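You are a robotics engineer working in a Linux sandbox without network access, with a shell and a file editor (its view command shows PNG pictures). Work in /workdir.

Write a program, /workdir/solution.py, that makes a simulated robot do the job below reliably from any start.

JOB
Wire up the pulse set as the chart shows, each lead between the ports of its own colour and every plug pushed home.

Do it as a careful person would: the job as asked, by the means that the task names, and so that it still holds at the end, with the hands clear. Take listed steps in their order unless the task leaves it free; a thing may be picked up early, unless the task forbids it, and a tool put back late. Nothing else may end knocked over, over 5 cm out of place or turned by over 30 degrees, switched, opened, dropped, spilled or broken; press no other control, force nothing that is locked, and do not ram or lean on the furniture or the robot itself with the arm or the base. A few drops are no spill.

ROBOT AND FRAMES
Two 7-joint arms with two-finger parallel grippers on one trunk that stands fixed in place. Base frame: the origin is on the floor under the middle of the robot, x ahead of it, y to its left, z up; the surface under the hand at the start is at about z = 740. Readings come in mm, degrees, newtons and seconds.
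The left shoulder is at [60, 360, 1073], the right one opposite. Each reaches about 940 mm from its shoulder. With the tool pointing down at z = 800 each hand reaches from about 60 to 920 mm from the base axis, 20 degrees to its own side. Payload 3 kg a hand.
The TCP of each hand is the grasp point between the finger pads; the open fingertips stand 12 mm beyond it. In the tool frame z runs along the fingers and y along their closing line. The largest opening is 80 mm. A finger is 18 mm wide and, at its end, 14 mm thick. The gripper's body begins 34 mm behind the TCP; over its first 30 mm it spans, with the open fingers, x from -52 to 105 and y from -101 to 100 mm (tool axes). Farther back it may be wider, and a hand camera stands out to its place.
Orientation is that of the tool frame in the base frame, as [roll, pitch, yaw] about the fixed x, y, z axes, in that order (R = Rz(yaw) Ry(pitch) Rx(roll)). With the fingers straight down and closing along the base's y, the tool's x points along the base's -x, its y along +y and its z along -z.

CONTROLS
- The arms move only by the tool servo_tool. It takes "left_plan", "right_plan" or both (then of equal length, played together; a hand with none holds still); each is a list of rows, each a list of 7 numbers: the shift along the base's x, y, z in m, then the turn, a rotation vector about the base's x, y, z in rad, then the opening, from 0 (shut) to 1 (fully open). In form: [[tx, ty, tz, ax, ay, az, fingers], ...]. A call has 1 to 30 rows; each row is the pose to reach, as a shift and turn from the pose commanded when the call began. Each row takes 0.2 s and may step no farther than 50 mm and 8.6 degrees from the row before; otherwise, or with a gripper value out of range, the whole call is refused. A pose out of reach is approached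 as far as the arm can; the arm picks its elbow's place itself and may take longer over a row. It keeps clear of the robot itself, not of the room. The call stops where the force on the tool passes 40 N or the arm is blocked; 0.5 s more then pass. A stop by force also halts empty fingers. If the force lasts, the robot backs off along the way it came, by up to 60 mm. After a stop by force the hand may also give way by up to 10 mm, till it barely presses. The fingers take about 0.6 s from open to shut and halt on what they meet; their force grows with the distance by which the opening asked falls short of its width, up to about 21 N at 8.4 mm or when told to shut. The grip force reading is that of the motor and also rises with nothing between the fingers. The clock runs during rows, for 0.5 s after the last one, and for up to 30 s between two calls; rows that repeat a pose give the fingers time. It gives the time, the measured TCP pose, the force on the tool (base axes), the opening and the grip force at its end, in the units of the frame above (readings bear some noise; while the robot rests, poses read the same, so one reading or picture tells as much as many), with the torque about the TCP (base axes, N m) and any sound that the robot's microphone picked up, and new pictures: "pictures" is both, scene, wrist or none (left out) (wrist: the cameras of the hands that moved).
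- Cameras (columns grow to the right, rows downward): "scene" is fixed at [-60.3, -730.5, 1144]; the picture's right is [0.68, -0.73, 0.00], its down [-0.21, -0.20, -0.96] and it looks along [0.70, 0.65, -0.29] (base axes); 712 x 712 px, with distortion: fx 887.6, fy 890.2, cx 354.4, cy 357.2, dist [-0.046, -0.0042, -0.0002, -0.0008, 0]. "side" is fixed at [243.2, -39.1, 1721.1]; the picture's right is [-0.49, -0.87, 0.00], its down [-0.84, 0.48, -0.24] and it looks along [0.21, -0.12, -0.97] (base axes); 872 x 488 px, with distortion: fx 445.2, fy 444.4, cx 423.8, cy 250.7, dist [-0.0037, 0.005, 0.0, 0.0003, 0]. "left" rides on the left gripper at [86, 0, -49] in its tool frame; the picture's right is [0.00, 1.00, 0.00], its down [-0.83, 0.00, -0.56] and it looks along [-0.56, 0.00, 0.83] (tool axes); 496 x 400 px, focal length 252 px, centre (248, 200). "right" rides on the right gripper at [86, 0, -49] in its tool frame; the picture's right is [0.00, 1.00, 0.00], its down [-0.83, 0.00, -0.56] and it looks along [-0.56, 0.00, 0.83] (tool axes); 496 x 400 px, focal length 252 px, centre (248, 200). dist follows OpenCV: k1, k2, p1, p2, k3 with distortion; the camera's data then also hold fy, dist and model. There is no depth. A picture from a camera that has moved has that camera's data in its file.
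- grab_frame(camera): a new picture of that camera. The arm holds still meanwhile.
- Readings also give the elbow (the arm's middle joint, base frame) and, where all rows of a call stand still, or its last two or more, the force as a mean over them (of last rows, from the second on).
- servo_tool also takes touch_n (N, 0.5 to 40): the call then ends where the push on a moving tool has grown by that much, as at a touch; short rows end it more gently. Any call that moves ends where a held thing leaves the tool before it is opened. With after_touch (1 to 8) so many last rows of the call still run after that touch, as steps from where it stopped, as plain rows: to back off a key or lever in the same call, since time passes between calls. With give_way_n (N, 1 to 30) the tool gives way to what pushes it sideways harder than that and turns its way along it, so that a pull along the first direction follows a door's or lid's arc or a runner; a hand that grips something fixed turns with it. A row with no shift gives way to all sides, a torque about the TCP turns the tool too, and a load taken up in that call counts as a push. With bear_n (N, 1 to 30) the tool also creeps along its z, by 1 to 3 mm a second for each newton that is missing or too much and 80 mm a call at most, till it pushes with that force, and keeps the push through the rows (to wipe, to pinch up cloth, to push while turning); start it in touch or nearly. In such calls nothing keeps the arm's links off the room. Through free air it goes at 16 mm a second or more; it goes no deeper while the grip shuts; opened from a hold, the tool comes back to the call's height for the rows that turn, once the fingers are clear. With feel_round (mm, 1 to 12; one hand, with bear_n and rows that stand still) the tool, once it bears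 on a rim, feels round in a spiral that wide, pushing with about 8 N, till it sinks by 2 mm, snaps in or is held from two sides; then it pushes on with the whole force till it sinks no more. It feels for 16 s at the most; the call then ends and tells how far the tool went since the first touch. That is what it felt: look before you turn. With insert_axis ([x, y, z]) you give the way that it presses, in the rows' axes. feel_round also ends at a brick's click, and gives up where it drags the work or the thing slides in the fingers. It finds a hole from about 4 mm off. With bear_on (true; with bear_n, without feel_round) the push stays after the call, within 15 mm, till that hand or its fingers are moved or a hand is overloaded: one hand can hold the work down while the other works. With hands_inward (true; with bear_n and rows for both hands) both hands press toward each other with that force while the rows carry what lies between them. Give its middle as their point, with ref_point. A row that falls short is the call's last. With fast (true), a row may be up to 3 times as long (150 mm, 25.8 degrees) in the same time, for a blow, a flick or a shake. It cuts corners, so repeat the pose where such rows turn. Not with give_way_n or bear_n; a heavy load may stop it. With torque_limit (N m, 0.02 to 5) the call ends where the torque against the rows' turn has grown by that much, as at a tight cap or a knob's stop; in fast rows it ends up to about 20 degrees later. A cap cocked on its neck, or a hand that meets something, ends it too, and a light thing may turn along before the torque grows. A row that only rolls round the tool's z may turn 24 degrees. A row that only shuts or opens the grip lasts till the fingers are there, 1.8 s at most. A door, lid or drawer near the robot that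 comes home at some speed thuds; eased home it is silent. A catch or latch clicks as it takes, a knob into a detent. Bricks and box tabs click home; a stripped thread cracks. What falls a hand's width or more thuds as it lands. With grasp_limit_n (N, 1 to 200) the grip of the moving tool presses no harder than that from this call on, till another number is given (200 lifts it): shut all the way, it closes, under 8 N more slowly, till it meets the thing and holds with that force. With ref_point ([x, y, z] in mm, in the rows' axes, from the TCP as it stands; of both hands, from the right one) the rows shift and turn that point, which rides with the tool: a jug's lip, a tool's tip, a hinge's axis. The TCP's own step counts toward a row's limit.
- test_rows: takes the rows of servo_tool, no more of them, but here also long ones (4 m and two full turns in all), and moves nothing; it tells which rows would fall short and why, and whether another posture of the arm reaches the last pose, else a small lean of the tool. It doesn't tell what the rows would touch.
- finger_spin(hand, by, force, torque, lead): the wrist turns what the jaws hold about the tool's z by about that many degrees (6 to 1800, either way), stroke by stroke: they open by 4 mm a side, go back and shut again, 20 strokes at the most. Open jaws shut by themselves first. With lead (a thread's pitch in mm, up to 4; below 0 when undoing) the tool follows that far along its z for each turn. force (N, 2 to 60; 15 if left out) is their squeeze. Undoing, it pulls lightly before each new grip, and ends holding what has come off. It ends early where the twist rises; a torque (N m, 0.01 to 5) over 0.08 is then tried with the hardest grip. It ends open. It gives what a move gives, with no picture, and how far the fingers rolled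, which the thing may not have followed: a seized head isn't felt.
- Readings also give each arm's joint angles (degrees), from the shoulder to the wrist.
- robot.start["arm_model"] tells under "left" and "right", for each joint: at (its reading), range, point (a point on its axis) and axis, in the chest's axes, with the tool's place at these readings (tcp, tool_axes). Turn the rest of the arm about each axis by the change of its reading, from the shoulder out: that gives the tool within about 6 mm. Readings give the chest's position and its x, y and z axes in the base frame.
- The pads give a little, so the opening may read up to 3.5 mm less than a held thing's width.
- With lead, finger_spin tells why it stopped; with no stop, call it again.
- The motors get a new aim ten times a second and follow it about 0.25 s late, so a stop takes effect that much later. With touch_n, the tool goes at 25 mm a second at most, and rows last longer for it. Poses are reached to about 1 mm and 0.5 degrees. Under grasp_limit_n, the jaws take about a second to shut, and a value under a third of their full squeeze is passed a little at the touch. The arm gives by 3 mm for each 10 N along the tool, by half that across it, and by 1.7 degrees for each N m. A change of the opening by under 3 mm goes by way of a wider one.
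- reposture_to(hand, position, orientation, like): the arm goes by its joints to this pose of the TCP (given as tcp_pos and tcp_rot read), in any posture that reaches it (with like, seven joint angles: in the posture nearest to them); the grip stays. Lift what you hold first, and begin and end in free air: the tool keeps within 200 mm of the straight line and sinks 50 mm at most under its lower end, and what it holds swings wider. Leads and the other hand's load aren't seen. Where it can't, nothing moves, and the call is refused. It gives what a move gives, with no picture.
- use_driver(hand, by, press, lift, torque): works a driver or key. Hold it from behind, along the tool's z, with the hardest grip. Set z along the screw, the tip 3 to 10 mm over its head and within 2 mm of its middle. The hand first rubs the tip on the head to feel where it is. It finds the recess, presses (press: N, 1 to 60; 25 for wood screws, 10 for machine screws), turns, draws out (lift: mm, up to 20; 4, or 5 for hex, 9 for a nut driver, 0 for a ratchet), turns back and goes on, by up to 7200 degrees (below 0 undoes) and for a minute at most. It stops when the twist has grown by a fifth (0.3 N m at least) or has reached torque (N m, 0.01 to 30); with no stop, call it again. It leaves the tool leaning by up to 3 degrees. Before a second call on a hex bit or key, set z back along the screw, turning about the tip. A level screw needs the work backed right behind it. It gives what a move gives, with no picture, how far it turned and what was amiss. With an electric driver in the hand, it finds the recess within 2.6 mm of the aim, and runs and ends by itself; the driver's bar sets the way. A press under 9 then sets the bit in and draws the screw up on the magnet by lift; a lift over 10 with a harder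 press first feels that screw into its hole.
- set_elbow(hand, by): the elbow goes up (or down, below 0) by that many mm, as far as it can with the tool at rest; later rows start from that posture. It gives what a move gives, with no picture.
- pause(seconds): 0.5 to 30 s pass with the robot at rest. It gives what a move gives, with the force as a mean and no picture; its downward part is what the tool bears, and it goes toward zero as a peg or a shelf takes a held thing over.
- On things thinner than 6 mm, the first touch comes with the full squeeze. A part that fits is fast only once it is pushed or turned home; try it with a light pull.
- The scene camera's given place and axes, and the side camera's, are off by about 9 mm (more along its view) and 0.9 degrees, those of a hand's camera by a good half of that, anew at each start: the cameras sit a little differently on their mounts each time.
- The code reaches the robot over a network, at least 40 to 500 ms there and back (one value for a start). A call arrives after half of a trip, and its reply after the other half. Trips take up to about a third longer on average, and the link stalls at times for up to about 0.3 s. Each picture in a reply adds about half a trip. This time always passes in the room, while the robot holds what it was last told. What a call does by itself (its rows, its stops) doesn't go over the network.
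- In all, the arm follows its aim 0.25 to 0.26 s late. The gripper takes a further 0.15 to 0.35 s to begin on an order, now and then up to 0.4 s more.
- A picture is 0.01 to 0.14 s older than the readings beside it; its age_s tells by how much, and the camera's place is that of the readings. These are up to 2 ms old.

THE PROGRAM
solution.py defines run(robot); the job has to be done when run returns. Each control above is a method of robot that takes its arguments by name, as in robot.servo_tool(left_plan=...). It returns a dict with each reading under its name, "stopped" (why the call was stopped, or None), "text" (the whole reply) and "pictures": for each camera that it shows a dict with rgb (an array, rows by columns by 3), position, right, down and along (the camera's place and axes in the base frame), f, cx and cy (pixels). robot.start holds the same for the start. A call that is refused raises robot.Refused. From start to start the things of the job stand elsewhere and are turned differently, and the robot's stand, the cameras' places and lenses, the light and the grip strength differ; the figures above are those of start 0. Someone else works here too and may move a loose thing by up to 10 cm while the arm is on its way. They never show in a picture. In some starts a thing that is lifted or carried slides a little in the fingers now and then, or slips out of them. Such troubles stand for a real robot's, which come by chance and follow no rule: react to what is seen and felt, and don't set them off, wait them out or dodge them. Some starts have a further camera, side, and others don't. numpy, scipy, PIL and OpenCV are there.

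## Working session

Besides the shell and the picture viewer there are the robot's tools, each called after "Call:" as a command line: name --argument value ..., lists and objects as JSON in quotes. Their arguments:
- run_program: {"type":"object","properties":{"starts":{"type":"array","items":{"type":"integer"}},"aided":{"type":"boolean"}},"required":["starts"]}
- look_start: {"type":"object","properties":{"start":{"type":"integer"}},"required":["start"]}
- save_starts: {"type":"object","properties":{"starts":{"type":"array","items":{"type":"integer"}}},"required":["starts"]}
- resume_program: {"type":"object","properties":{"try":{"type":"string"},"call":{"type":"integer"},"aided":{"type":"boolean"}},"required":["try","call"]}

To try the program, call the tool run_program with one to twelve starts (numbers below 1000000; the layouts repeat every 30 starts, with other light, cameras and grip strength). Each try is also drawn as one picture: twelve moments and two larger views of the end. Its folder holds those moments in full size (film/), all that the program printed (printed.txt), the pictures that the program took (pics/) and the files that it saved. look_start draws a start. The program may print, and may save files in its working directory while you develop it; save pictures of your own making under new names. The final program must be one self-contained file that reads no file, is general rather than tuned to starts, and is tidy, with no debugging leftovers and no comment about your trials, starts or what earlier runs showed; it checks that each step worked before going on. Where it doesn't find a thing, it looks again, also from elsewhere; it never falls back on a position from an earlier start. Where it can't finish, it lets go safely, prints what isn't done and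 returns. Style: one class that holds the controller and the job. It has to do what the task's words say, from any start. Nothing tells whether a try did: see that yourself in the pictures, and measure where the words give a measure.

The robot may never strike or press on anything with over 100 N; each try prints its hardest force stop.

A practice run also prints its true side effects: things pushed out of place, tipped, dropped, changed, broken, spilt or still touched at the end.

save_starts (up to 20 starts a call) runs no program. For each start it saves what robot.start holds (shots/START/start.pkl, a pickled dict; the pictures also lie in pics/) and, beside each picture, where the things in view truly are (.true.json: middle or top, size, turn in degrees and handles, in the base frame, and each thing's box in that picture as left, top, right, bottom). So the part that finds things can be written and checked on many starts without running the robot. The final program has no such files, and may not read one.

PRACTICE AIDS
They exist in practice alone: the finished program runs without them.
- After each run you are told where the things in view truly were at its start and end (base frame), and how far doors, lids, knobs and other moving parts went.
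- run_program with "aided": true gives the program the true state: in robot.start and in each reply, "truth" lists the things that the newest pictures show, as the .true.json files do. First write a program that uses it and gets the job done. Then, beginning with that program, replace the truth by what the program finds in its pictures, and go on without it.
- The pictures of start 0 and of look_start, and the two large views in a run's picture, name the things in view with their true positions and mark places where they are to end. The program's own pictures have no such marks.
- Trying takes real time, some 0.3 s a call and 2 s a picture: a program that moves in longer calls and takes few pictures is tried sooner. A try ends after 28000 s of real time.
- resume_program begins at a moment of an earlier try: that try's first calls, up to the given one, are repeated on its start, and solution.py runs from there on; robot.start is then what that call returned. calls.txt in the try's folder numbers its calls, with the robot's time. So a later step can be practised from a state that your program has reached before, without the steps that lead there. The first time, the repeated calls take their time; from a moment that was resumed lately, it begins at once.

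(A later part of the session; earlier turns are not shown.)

View /workdir/dev/lay0.png

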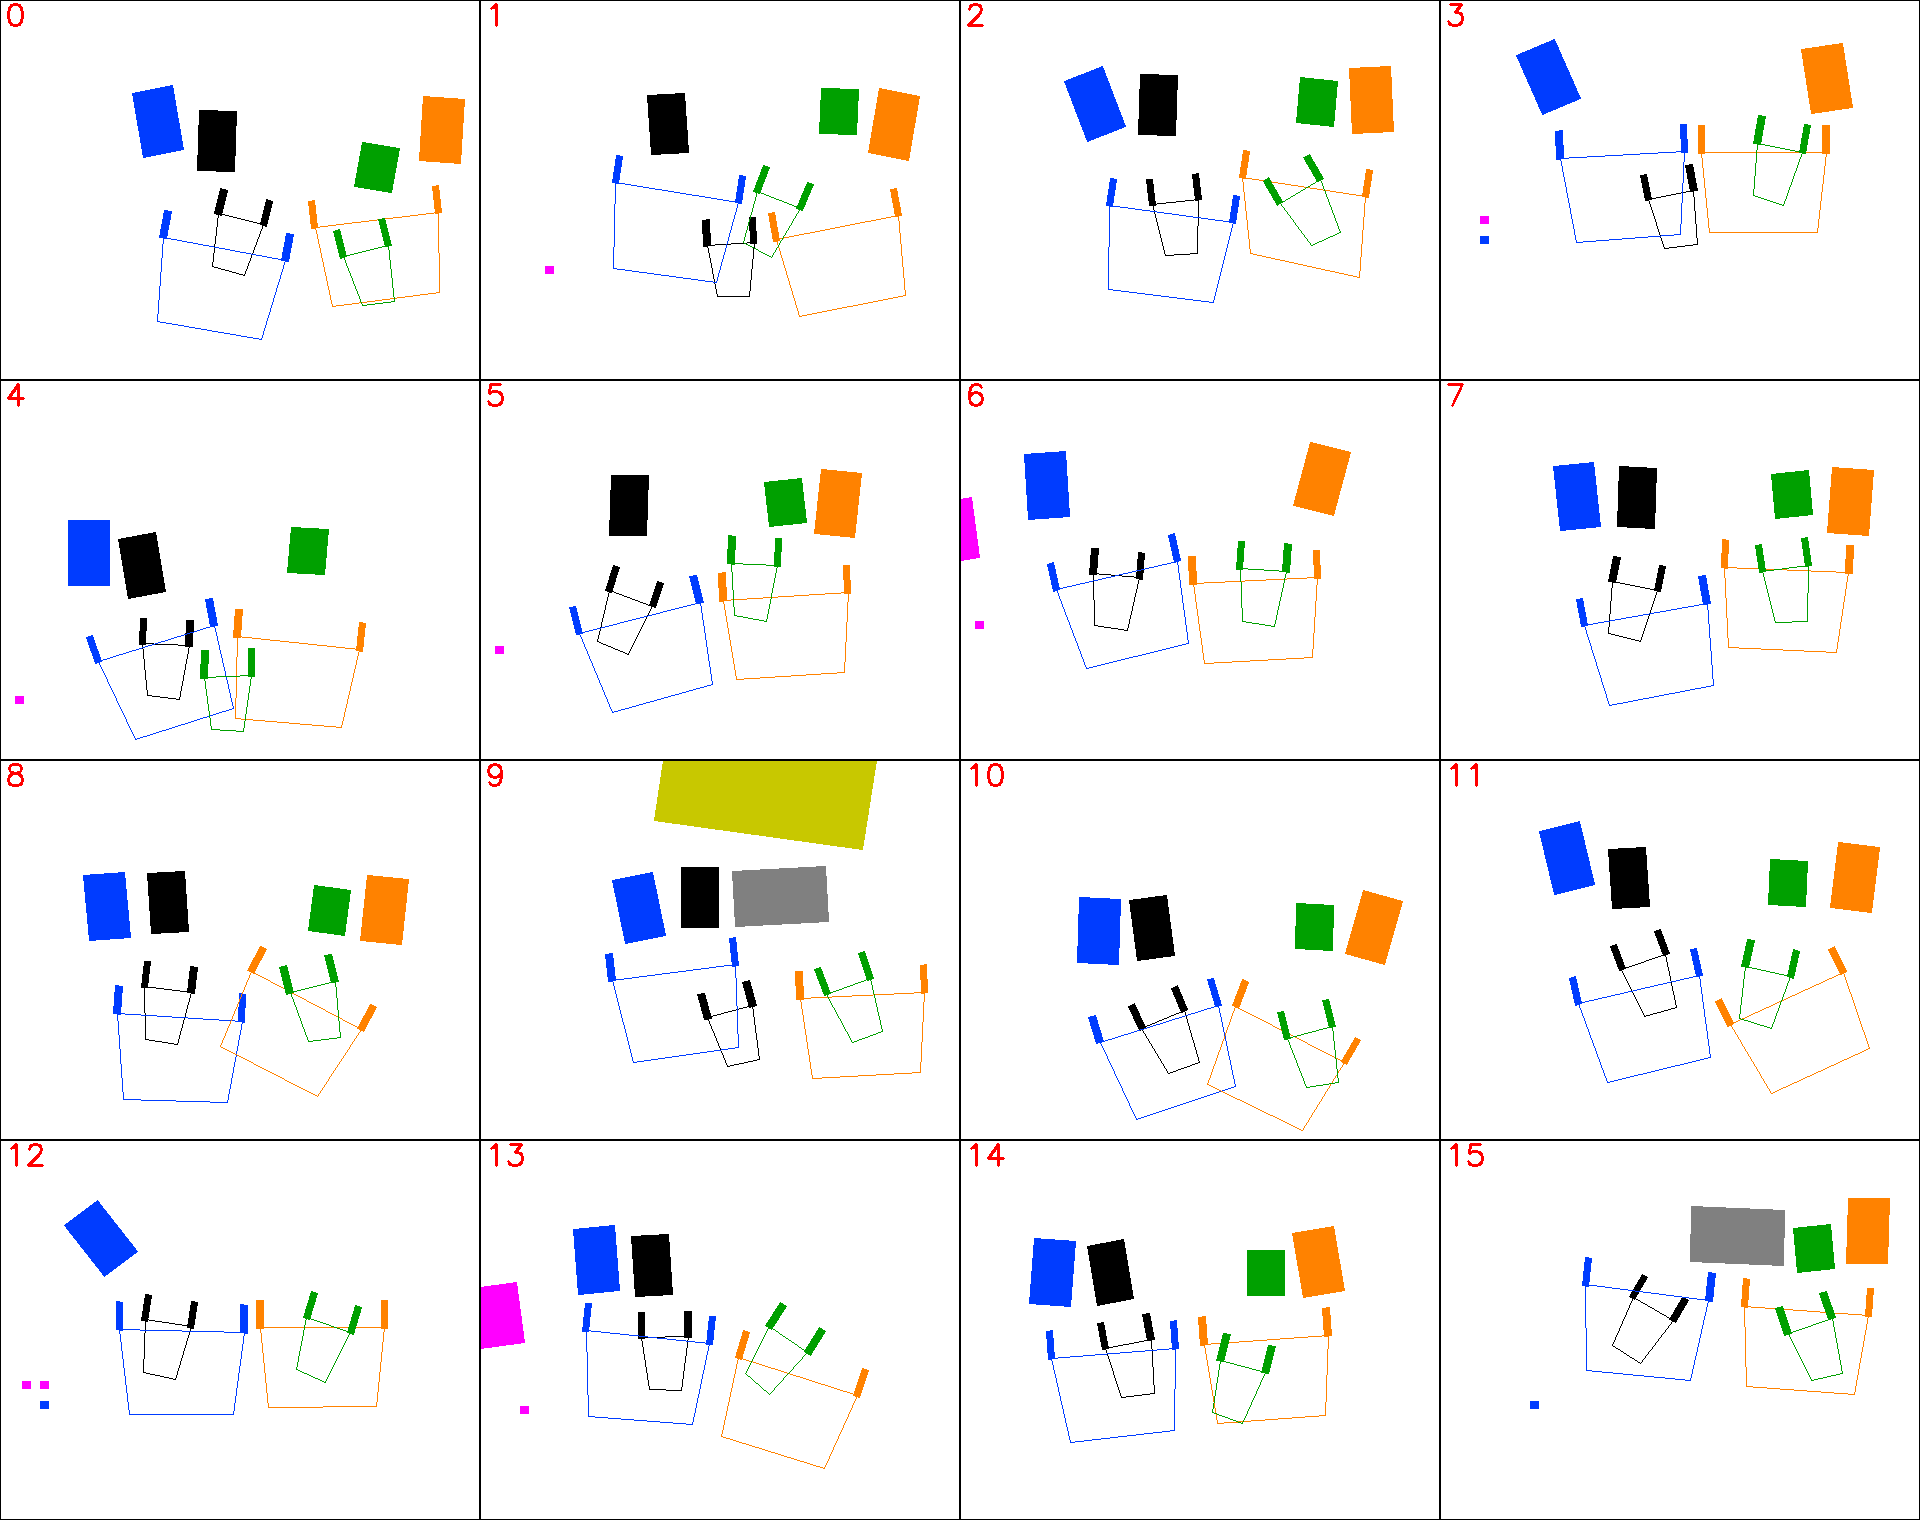

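View /workdir/dev/lay1.png

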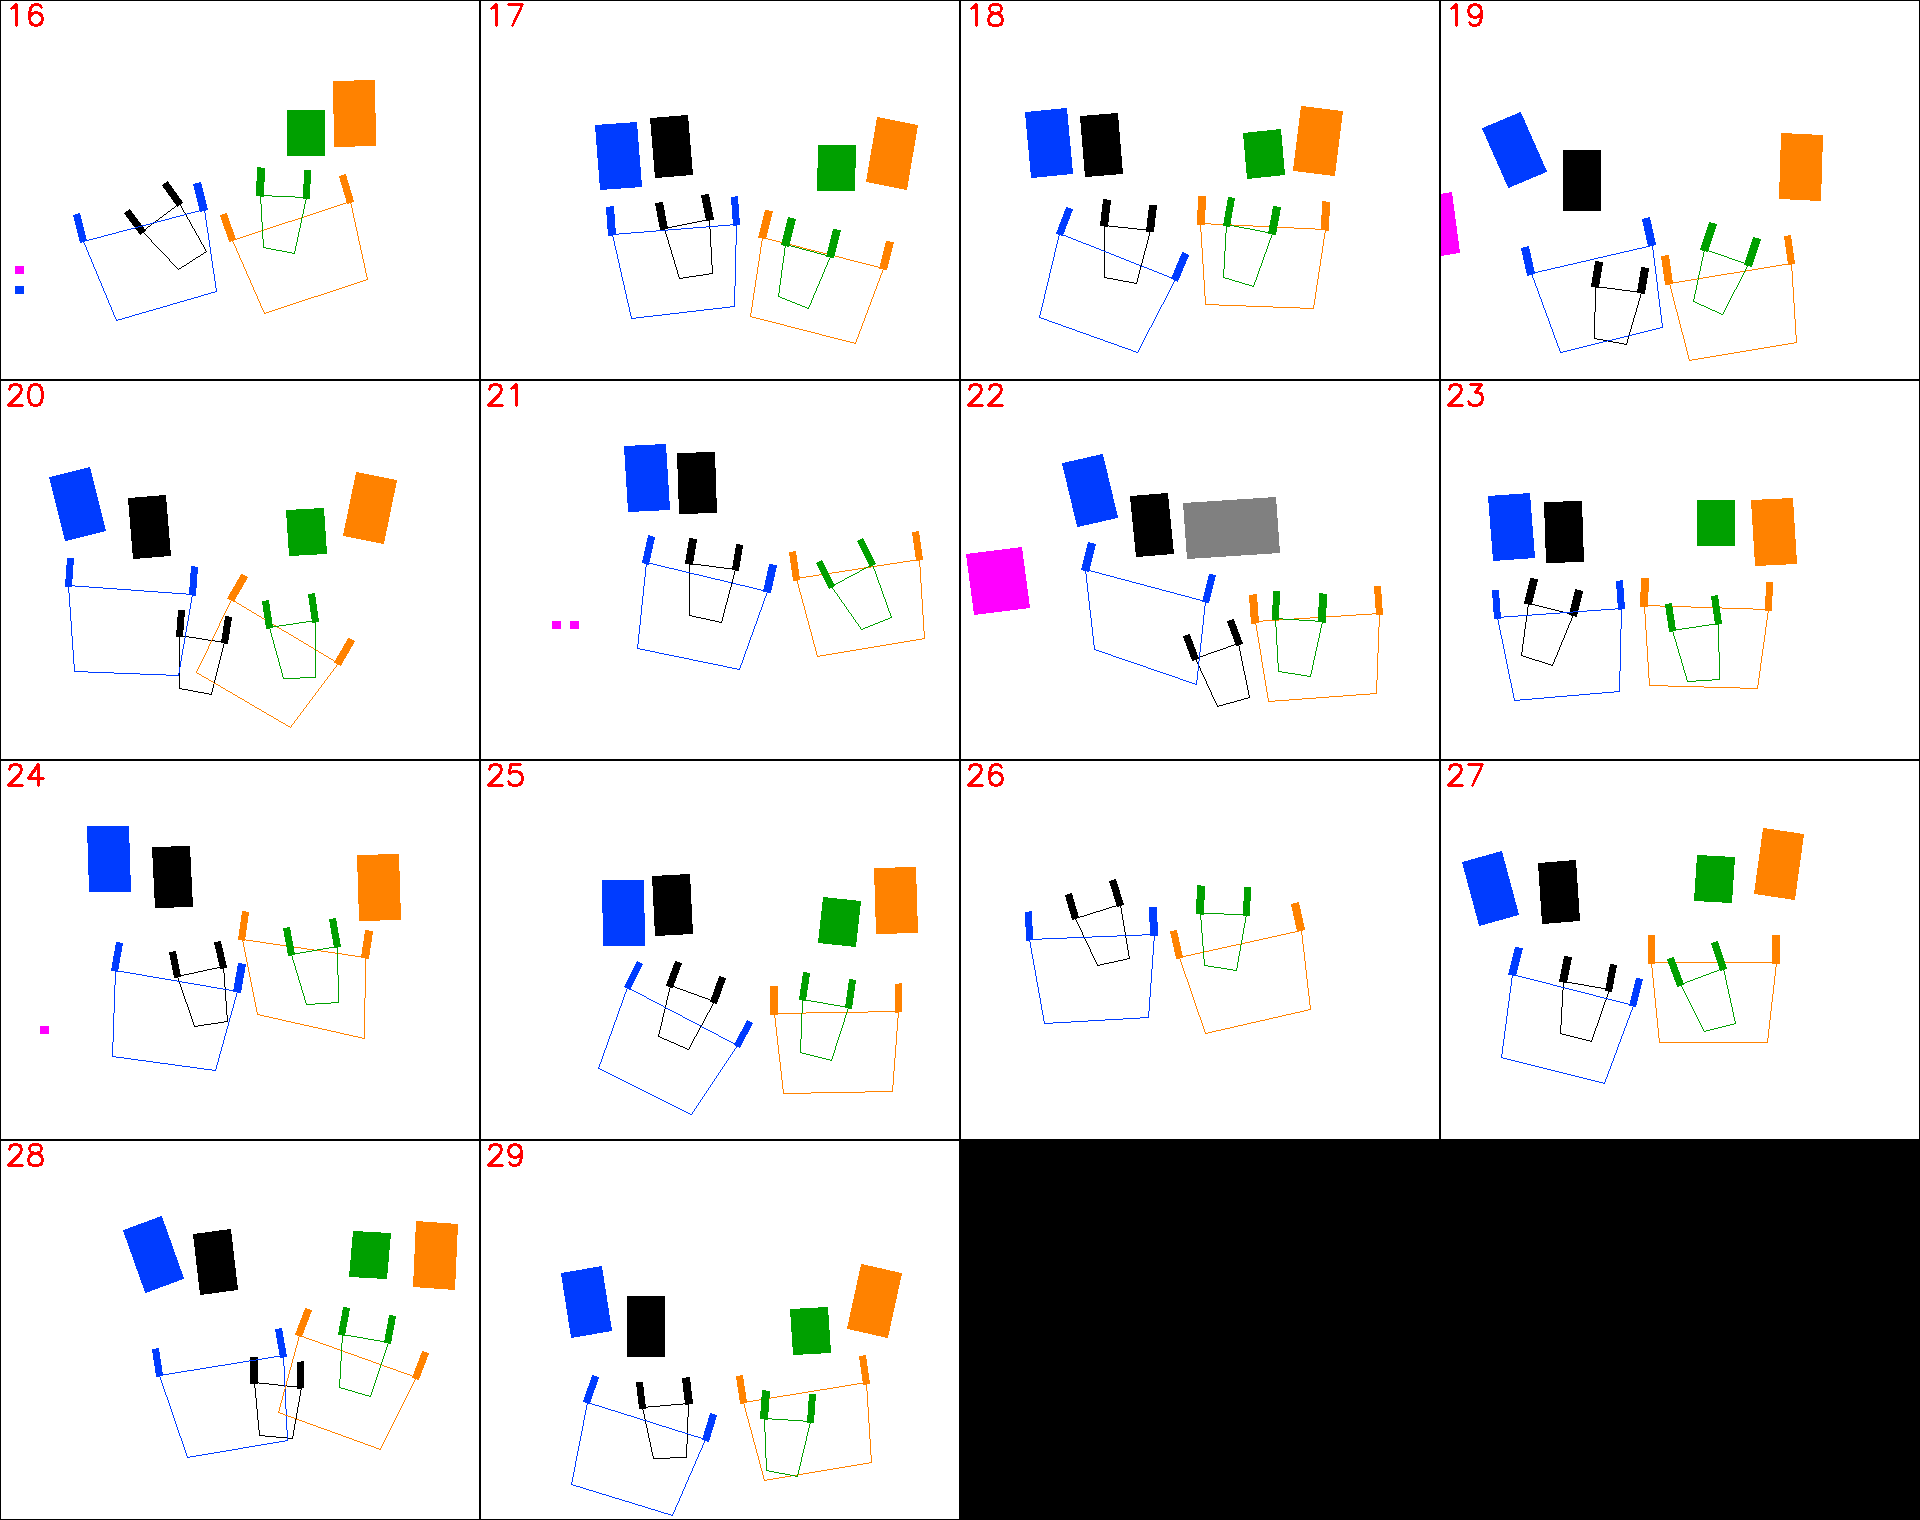

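```bash
cd /workdir; cat > dev/base.py <<'E'
import numpy as np, pickle, time
from scipy.spatial.transform import Rotation as Rot

def rz(d): return Rot.from_euler('z', d, degrees=True).as_matrix()
def ry(d): return Rot.from_euler('y', d, degrees=True).as_matrix()
def rx(d): return Rot.from_euler('x', d, degrees=True).as_matrix()
DOWN = np.diag([-1., 1., -1.])
def ori(yaw=0, pitch=0, roll=0):
    return rz(yaw) @ ry(pitch) @ rx(roll) @ DOWN

class B:
    def __init__(s, robot):
        s.r = robot; s.last = robot.start; s.log = [('start', robot.start)]
        s.grip = {h: s.last[h+'_opening']/80 if s.last[h+'_gripper_force']<5 else 0. for h in ('left','right')}
        s.grip = {h: min(1,g) for h,g in s.grip.items()}
    def pos(s, h): return np.array(s.last[h+'_tcp_pos'], float)
    def rot(s, h): return Rot.from_euler('xyz', s.last[h+'_tcp_rot'], degrees=True).as_matrix()
    def note(s, tag, r, h):
        if h+'_tcp_pos' in r: s.last = r
        s.log.append((tag, r))
        print(len(s.log)-1, tag, 't', r.get('time_s'), h, r.get(h+'_tcp_pos'), r.get(h+'_tcp_rot'), 'F', r.get(h+'_wrist_force'), 'M', r.get(h+'_moment'), 'o', r.get(h+'_opening'), r.get(h+'_gripper_force'), 'STOP', r.get('stopped'))
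        known = ('time_s','left_','right_','chest','truth')
        ex = [l for l in r['text'].split('\n') if not l.startswith(known)]
        if ex: print('     ', [e[:300] for e in ex])
        return r
    def rows(s, h, rows, tag='', **kw):
        return s.note(tag, s.r.servo_tool(**{h+'_plan': [list(map(float, r)) for r in rows]}, **kw), h)
    def shift(s, h, d, w=(0,0,0), grip=None, step=35, hold=0, tag='', **kw):
        if grip is not None: s.grip[h] = grip/80
        d = np.array(d, float); w = np.array(w, float)
        n = int(max(1, np.ceil(np.linalg.norm(d)/step), np.ceil(np.degrees(np.linalg.norm(w))/7)))
        n = min(n, 30-hold)
        rows = [[*(d*k/n/1000), *(w*k/n), s.grip[h]] for k in range(1, n+1)]
        return s.rows(h, rows+[rows[-1]]*hold, tag, **kw)
    def go(s, h, p, R=None, **kw):
        w = (0,0,0) if R is None else Rot.from_matrix(R @ s.rot(h).T).as_rotvec()
        return s.shift(h, np.array(p)-s.pos(h), w, **kw)
    def snap(s, h, tag='snap'):
        r = s.r.grab_frame(camera=h)
        r = dict(r); r['_last'] = {k:v for k,v in s.last.items() if k not in('pictures','truth','_last')}
        s.log.append((tag, r)); print(len(s.log)-1, tag, list(r))
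        return r
    def save(s):
        pickle.dump(s.log, open('log.pkl', 'wb'))

def run(robot):
    b = B(robot)
    try: probe(b, robot)
    finally: b.save()
E
cat > dev/p1.py <<'E'
def probe(b, robot):
    h='right'
    b.go('left',[450,300,1040],ori())
    b.go(h,[560,-200,1000],ori(0,20),pictures='wrist')
    b.snap(h)
    b.go(h,[560,-150,830],ori(0),pictures='wrist')
    b.go(h,[590,-120,790],ori(0),pictures='wrist')
    b.go(h,[540,-260,790],ori(-10),pictures='wrist')
    c=np.array([495,-290,746.5]); yaw=15; u=rz(yaw)[:,0]
    b.go(h,c+[0,0,70],ori(yaw),pictures='wrist')
    b.go(h,c+[0,0,40]+u*30,ori(yaw),pictures='wrist')
    b.go(h,c+[0,0,30]-u*4,ori(yaw),grip=28,pictures='wrist')
    b.go(h,c+[0,0,30]-u*4,ori(yaw))
    b.go(h,c+[0,0,0]-u*4,ori(yaw),step=3,touch_n=3,pictures='wrist')
    b.shift(h,[0,0,0],hold=3)
    b.shift(h,[0,0,1.5],hold=3)
    b.shift(h,[0,0,0],grip=0,hold=3,pictures='wrist')
    b.shift(h,[0,0,16],hold=3,pictures='both')
    s=np.array([625,-274,762.]); v=rz(-10)[:,0]; port=s-45*v
    z=b.pos(h)[2]
    p=port-v*(32+15); p[2]=z
    b.go(h,p,ori(-10),hold=3,pictures='wrist')
    b.go(h,p+10*v,ori(-10),hold=3,pictures='both')
    print(b.last['text'])
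E
cat dev/base.py dev/p1.py > solution.py
```

```text
(no output)
```

Call:
run_program --starts '[0]' --aided true

```text
start 0: the program ran to its end; ended at 27 s after 17 calls; force stops 0; side effects: green lead b is still touched; picture: runs/003_start0/film.png
truly, at the start (base frame, mm): black lead middle [455.0, 14.0, 743.0]; black plug middle [534.0, -53.0, 746.0], turned -103.0 degrees; black plug middle [556.0, 38.0, 746.0], turned -103.0 degrees; blue lead middle [342.0, 54.0, 742.0]; blue plug middle [465.0, -95.0, 746.0], turned -101.0 degrees; blue plug middle [511.0, 149.0, 746.0], turned -101.0 degrees; orange lead middle [399.0, -288.0, 742.0]; orange plug middle [531.0, -146.0, 746.0], turned -83.0 degrees; orange plug middle [561.0, -394.0, 746.0], turned -83.0 degrees; green lead middle [392.0, -270.0, 743.0]; green plug middle [472.0, -200.0, 746.0], turned -75.0 degrees; green plug middle [495.0, -290.0, 746.0], turned -75.0 degrees; tone speaker middle [625.0, -274.0, 765.0], turned -100.0 degrees; orange palm pad middle [700.0, -404.0, 770.0], turned -94.0 degrees; battery pack middle [678.0, 46.0, 763.0], turned -92.0 degrees; blue palm pad middle [717.0, 164.0, 770.0], turned -80.0 degrees
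truly, at the end (base frame, mm): black lead middle [455.0, 14.0, 743.0]; black plug middle [534.0, -53.0, 746.0], turned -103.0 degrees; black plug middle [556.0, 38.0, 746.0], turned -103.0 degrees; blue lead middle [342.0, 54.0, 742.0]; blue plug middle [465.0, -95.0, 746.0], turned -101.0 degrees; blue plug middle [511.0, 149.0, 746.0], turned -101.0 degrees; orange lead middle [399.0, -288.0, 742.0]; orange plug middle [531.0, -146.0, 746.0], turned -83.0 degrees; orange plug middle [561.0, -394.0, 746.0], turned -83.0 degrees; green lead middle [423.0, -250.0, 749.0]; green plug middle [472.0, -198.0, 746.0], turned -84.0 degrees; green plug middle [549.0, -261.0, 764.0], turned -100.0 degrees; tone speaker middle [625.0, -274.0, 765.0], turned -100.0 degrees; pulse controller middle [680.0, -114.0, 765.0], turned -84.0 degrees; orange palm pad middle [700.0, -404.0, 770.0], turned -94.0 degrees; yellow peg middle [370.0, 291.0, 761.0], turned 90.0 degrees
9, 0.2, -165.2] F [-0.6, -0.6, 0.0] M [-0.01, -0.02, 0.01] o 28.0 0.0 STOP stopped in row 11 (right hand): the force on the tool changed by as much as was asked; the commanded pose now lies on the row's line, as far along as the tool got
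      ["right joints allow a turn about the tool's z of: [170.0, -250.0]", "stopped in row 11 (right hand): the force on the tool changed by as much as was asked; the commanded pose now lies on the row's line, as far along as the tool got"]
12  t 18.4 right [490.1, -290.2, 752.4] [-179.9, 0.2, -165.2] F [0.3, -0.3, -0.1] M [0.01, 0.01, 0.0] o 28.0 0.0 STOP None
      ["right joints allow a turn about the tool's z of: [170.0, -250.0]"]
13  t 19.8 right [490.4, -290.7, 753.9] [-179.9, 0.2, -165.2] F [0.5, -0.7, 0.1] M [0.01, 0.01, -0.02] o 28.0 0.1 STOP None
      ["right joints allow a turn about the tool's z of: [170.0, -250.0]"]
14  t 21.6 right [490.4, -290.7, 753.8] [-179.9, 0.2, -165.2] F [0.2, -0.3, 0.6] M [-0.01, 0.01, 0.0] o 12.0 21.1 STOP None
      ["right joints allow a turn about the tool's z of: [170.0, -250.0]"]
15  t 23.1 right [489.9, -290.8, 770.6] [-179.9, 0.2, -165.2] F [0.8, 0.3, -0.1] M [0.03, -0.01, -0.01] o 12.0 20.2 STOP None
      ["right joints allow a turn about the tool's z of: [170.0, -250.0]"]
16  t 25.3 right [534.8, -257.9, 769.7] [-179.9, -0.2, 170.1] F [-0.2, 0.0, -0.2] M [0.03, 0.02, -0.03] o 12.0 20.8 STOP None
      ["right joints allow a turn about the tool's z of: [140.0, -280.0]"]
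17  t 26.8 right [544.4, -259.9, 771.5] [-179.9, -0.1, 170.1] F [0.5, -0.2, 0.2] M [-0.02, 0.04, 0.02] o 12.0 21.3 STOP None
      ["right joints allow a turn about the tool's z of: [140.0, -270.0]"]
time_s: 26.8
left_tcp_pos: [449.8, 299.5, 1041.5]
left_tcp_rot: [180.0, 0.0, 180.0]
left_wrist_force: [0.7, 0.2, 0.1]
left_mean force: [-0.13, -0.19, -0.08]
left_moment: [-0.02, -0.01, 0.01]
left_opening: 80.0
left_gripper_force: 0.1
left_joint angles: [12.7, -25.0, -3.8, 148.8, -1.9, 56.1, 10.4]
left_elbow: [2.5, 380.5, 1394.5]
right_tcp_pos: [544.4, -259.9, 771.5]
right_tcp_rot: [-179.9, -0.1, 170.1]
right_wrist_force: [0.5, -0.2, 0.2]
right_mean force: [0.12, 0.27, 0.01]
right_moment: [-0.02, 0.04, 0.02]
right_opening: 12.0
right_gripper_force: 21.3
right_joint angles: [9.0, 26.1, 2.2, 136.4, -3.3, 17.7, 24.0]
right_elbow: [268.7, -324.4, 1321.8]
right joints allow a turn about the tool's z of: [140.0, -270.0]
chest position: [0.1, -0.1, 1072.9]
chest axes: [[1.0, 0.0, 0.0], [0.0, 1.0, 0.0], [0.0, 0.0, 1.0]]
```

```bash
cd /workdir; ls -R runs/003_start0; grep -v "joints allow" runs/003_start0/printed.txt | head -20; cat runs/003_start0/calls.txt | cut -c1-150 | head; cat > dev/mont.py <<'E'
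import sys,cv2,numpy as np
from PIL import Image
def mont(ims,n,out,k=1.0,gamma=1.0,labels=None):
    o=[]
    H=max(i.shape[0] for i in ims); W=max(i.shape[1] for i in ims)
    for j,im in enumerate(ims):
        if im.ndim==2: im=np.dstack([im]*3)
        c=np.zeros((H,W,3),np.uint8); c[:im.shape[0],:im.shape[1]]=(255*(im[...,:3]/255.)**gamma).astype(np.uint8)
        c=cv2.resize(c,None,fx=k,fy=k,interpolation=cv2.INTER_CUBIC if k>1 else cv2.INTER_AREA)
        if labels: cv2.putText(c,str(labels[j]),(4,16),0,.55,(255,255,0),1)
        o.append(c)
    while len(o)%n: o.append(o[0]*0)
    Image.fromarray(np.vstack([np.hstack(o[i:i+n]) for i in range(0,len(o),n)])).save(out)
if __name__=='__main__':
    fs=sys.argv[4:]
    mont([np.array(Image.open(f).convert('RGB')) for f in fs],int(sys.argv[2]),sys.argv[1],float(sys.argv[3]),labels=[f.split('/')[-1] for f in fs])
E
python3 dev/mont.py dev/m.png 3 1.3 runs/003_start0/pics/*right.png
```

```text
runs/003_start0:
calls.txt
film
film.png
log.pkl
pics
printed.txt
solution.py

runs/003_start0/film:
00_0s.png
01_6s.png
02_6s.png
03_12s.png
04_12s.png
05_17s.png
06_17s.png
07_23s.png
08_23s.png
09_27s.png
10_27s.png
11_27s.png

runs/003_start0/pics:
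000_left.json
000_left.png
000_right.json
000_right.png
000_scene.json
000_scene.png
000_side.json
000_side.png
002_right.json
002_right.png
003_right.json
003_right.png
004_right.json
004_right.png
006_right.json
006_right.png
007_right.json
007_right.png
008_right.json
008_right.png
009_right.json
009_right.png
011_right.json
011_right.png
013_right.json
013_right.png
017_right.json
017_right.png
018_right.json
018_right.png
018_scene.json
018_scene.png
019_right.json
019_right.png
020_right.json
020_right.png
020_scene.json
020_scene.png
1  t 1.8 left [449.6, 299.9, 1041.4] [-179.8, 0.1, -180.0] F [0.1, 0.4, 0.9] M [0.0, 0.01, -0.03] o 80.0 0.1 STOP None
2  t 3.8 right [556.7, -198.4, 998.1] [180.0, -20.2, -179.9] F [0.0, 0.1, -0.1] M [-0.03, 0.04, 0.01] o 79.9 0.1 STOP None
3 snap ['stopped', 'text', 'taken', 'truth', 'pictures', '_last']
4  t 5.7 right [560.5, -151.6, 832.2] [179.8, 0.2, 179.8] F [-0.6, -0.3, -0.4] M [-0.03, -0.06, 0.03] o 79.9 0.1 STOP None
5  t 6.9 right [592.0, -118.6, 789.9] [-179.9, -0.1, 179.9] F [0.0, 1.5, 0.0] M [0.01, 0.01, -0.03] o 79.9 0.0 STOP None
6  t 8.9 right [541.2, -259.4, 788.7] [-179.9, 0.1, 170.2] F [-0.4, -0.2, 0.0] M [-0.01, 0.04, -0.01] o 79.9 0.1 STOP None
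7  t 10.4 right [494.4, -292.2, 816.9] [-179.9, 0.0, -164.7] F [0.5, -0.5, 0.0] M [0.02, -0.02, -0.01] o 79.9 0.1 STOP None
8  t 11.5 right [523.4, -280.4, 785.7] [179.9, -0.1, -165.4] F [-0.2, 1.0, -0.1] M [-0.02, 0.01, -0.01] o 79.9 0.0 STOP None
9  t 13.1 right [492.9, -293.3, 777.1] [179.9, 0.0, -164.9] F [0.3, 0.0, -0.3] M [0.0, 0.03, -0.02] o 28.0 0.0 STOP None
10  t 14.0 right [491.1, -291.5, 776.8] [179.9, 0.0, -164.8] F [0.1, 0.6, 0.7] M [0.0, 0.02, 0.01] o 28.0 0.0 STOP None
11  t 16.9 right [490.1, -290.3, 752.5] [-179.9, 0.2, -165.2] F [-0.6, -0.6, 0.0] M [-0.01, -0.02, 0.01] o 28.0 0.0 STOP stopped in row 11 (right hand): the force on the tool changed by as much as was asked; the commanded pose now lies on the row's line, as far along as the tool got
12  t 18.4 right [490.1, -290.2, 752.4] [-179.9, 0.2, -165.2] F [0.3, -0.3, -0.1] M [0.01, 0.01, 0.0] o 28.0 0.0 STOP None
13  t 19.8 right [490.4, -290.7, 753.9] [-179.9, 0.2, -165.2] F [0.5, -0.7, 0.1] M [0.01, 0.01, -0.02] o 28.0 0.1 STOP None
14  t 21.6 right [490.4, -290.7, 753.8] [-179.9, 0.2, -165.2] F [0.2, -0.3, 0.6] M [-0.01, 0.01, 0.0] o 12.0 21.1 STOP None
15  t 23.1 right [489.9, -290.8, 770.6] [-179.9, 0.2, -165.2] F [0.8, 0.3, -0.1] M [0.03, -0.01, -0.01] o 12.0 20.2 STOP None
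16  t 25.3 right [534.8, -257.9, 769.7] [-179.9, -0.2, 170.1] F [-0.2, 0.0, -0.2] M [0.03, 0.02, -0.03] o 12.0 20.8 STOP None
17  t 26.8 right [544.4, -259.9, 771.5] [-179.9, -0.1, 170.1] F [0.5, -0.2, 0.2] M [-0.02, 0.04, 0.02] o 12.0 21.3 STOP None
time_s: 26.8
left_tcp_pos: [449.8, 299.5, 1041.5]
left_tcp_rot: [180.0, 0.0, 180.0]
1 1.8 s servo_tool
2 3.8 s servo_tool
3 4.0 s grab_frame
4 5.7 s servo_tool
5 6.9 s servo_tool
6 8.9 s servo_tool
7 10.4 s servo_tool
8 11.5 s servo_tool
9 13.1 s servo_tool
10 14.0 s servo_tool
```

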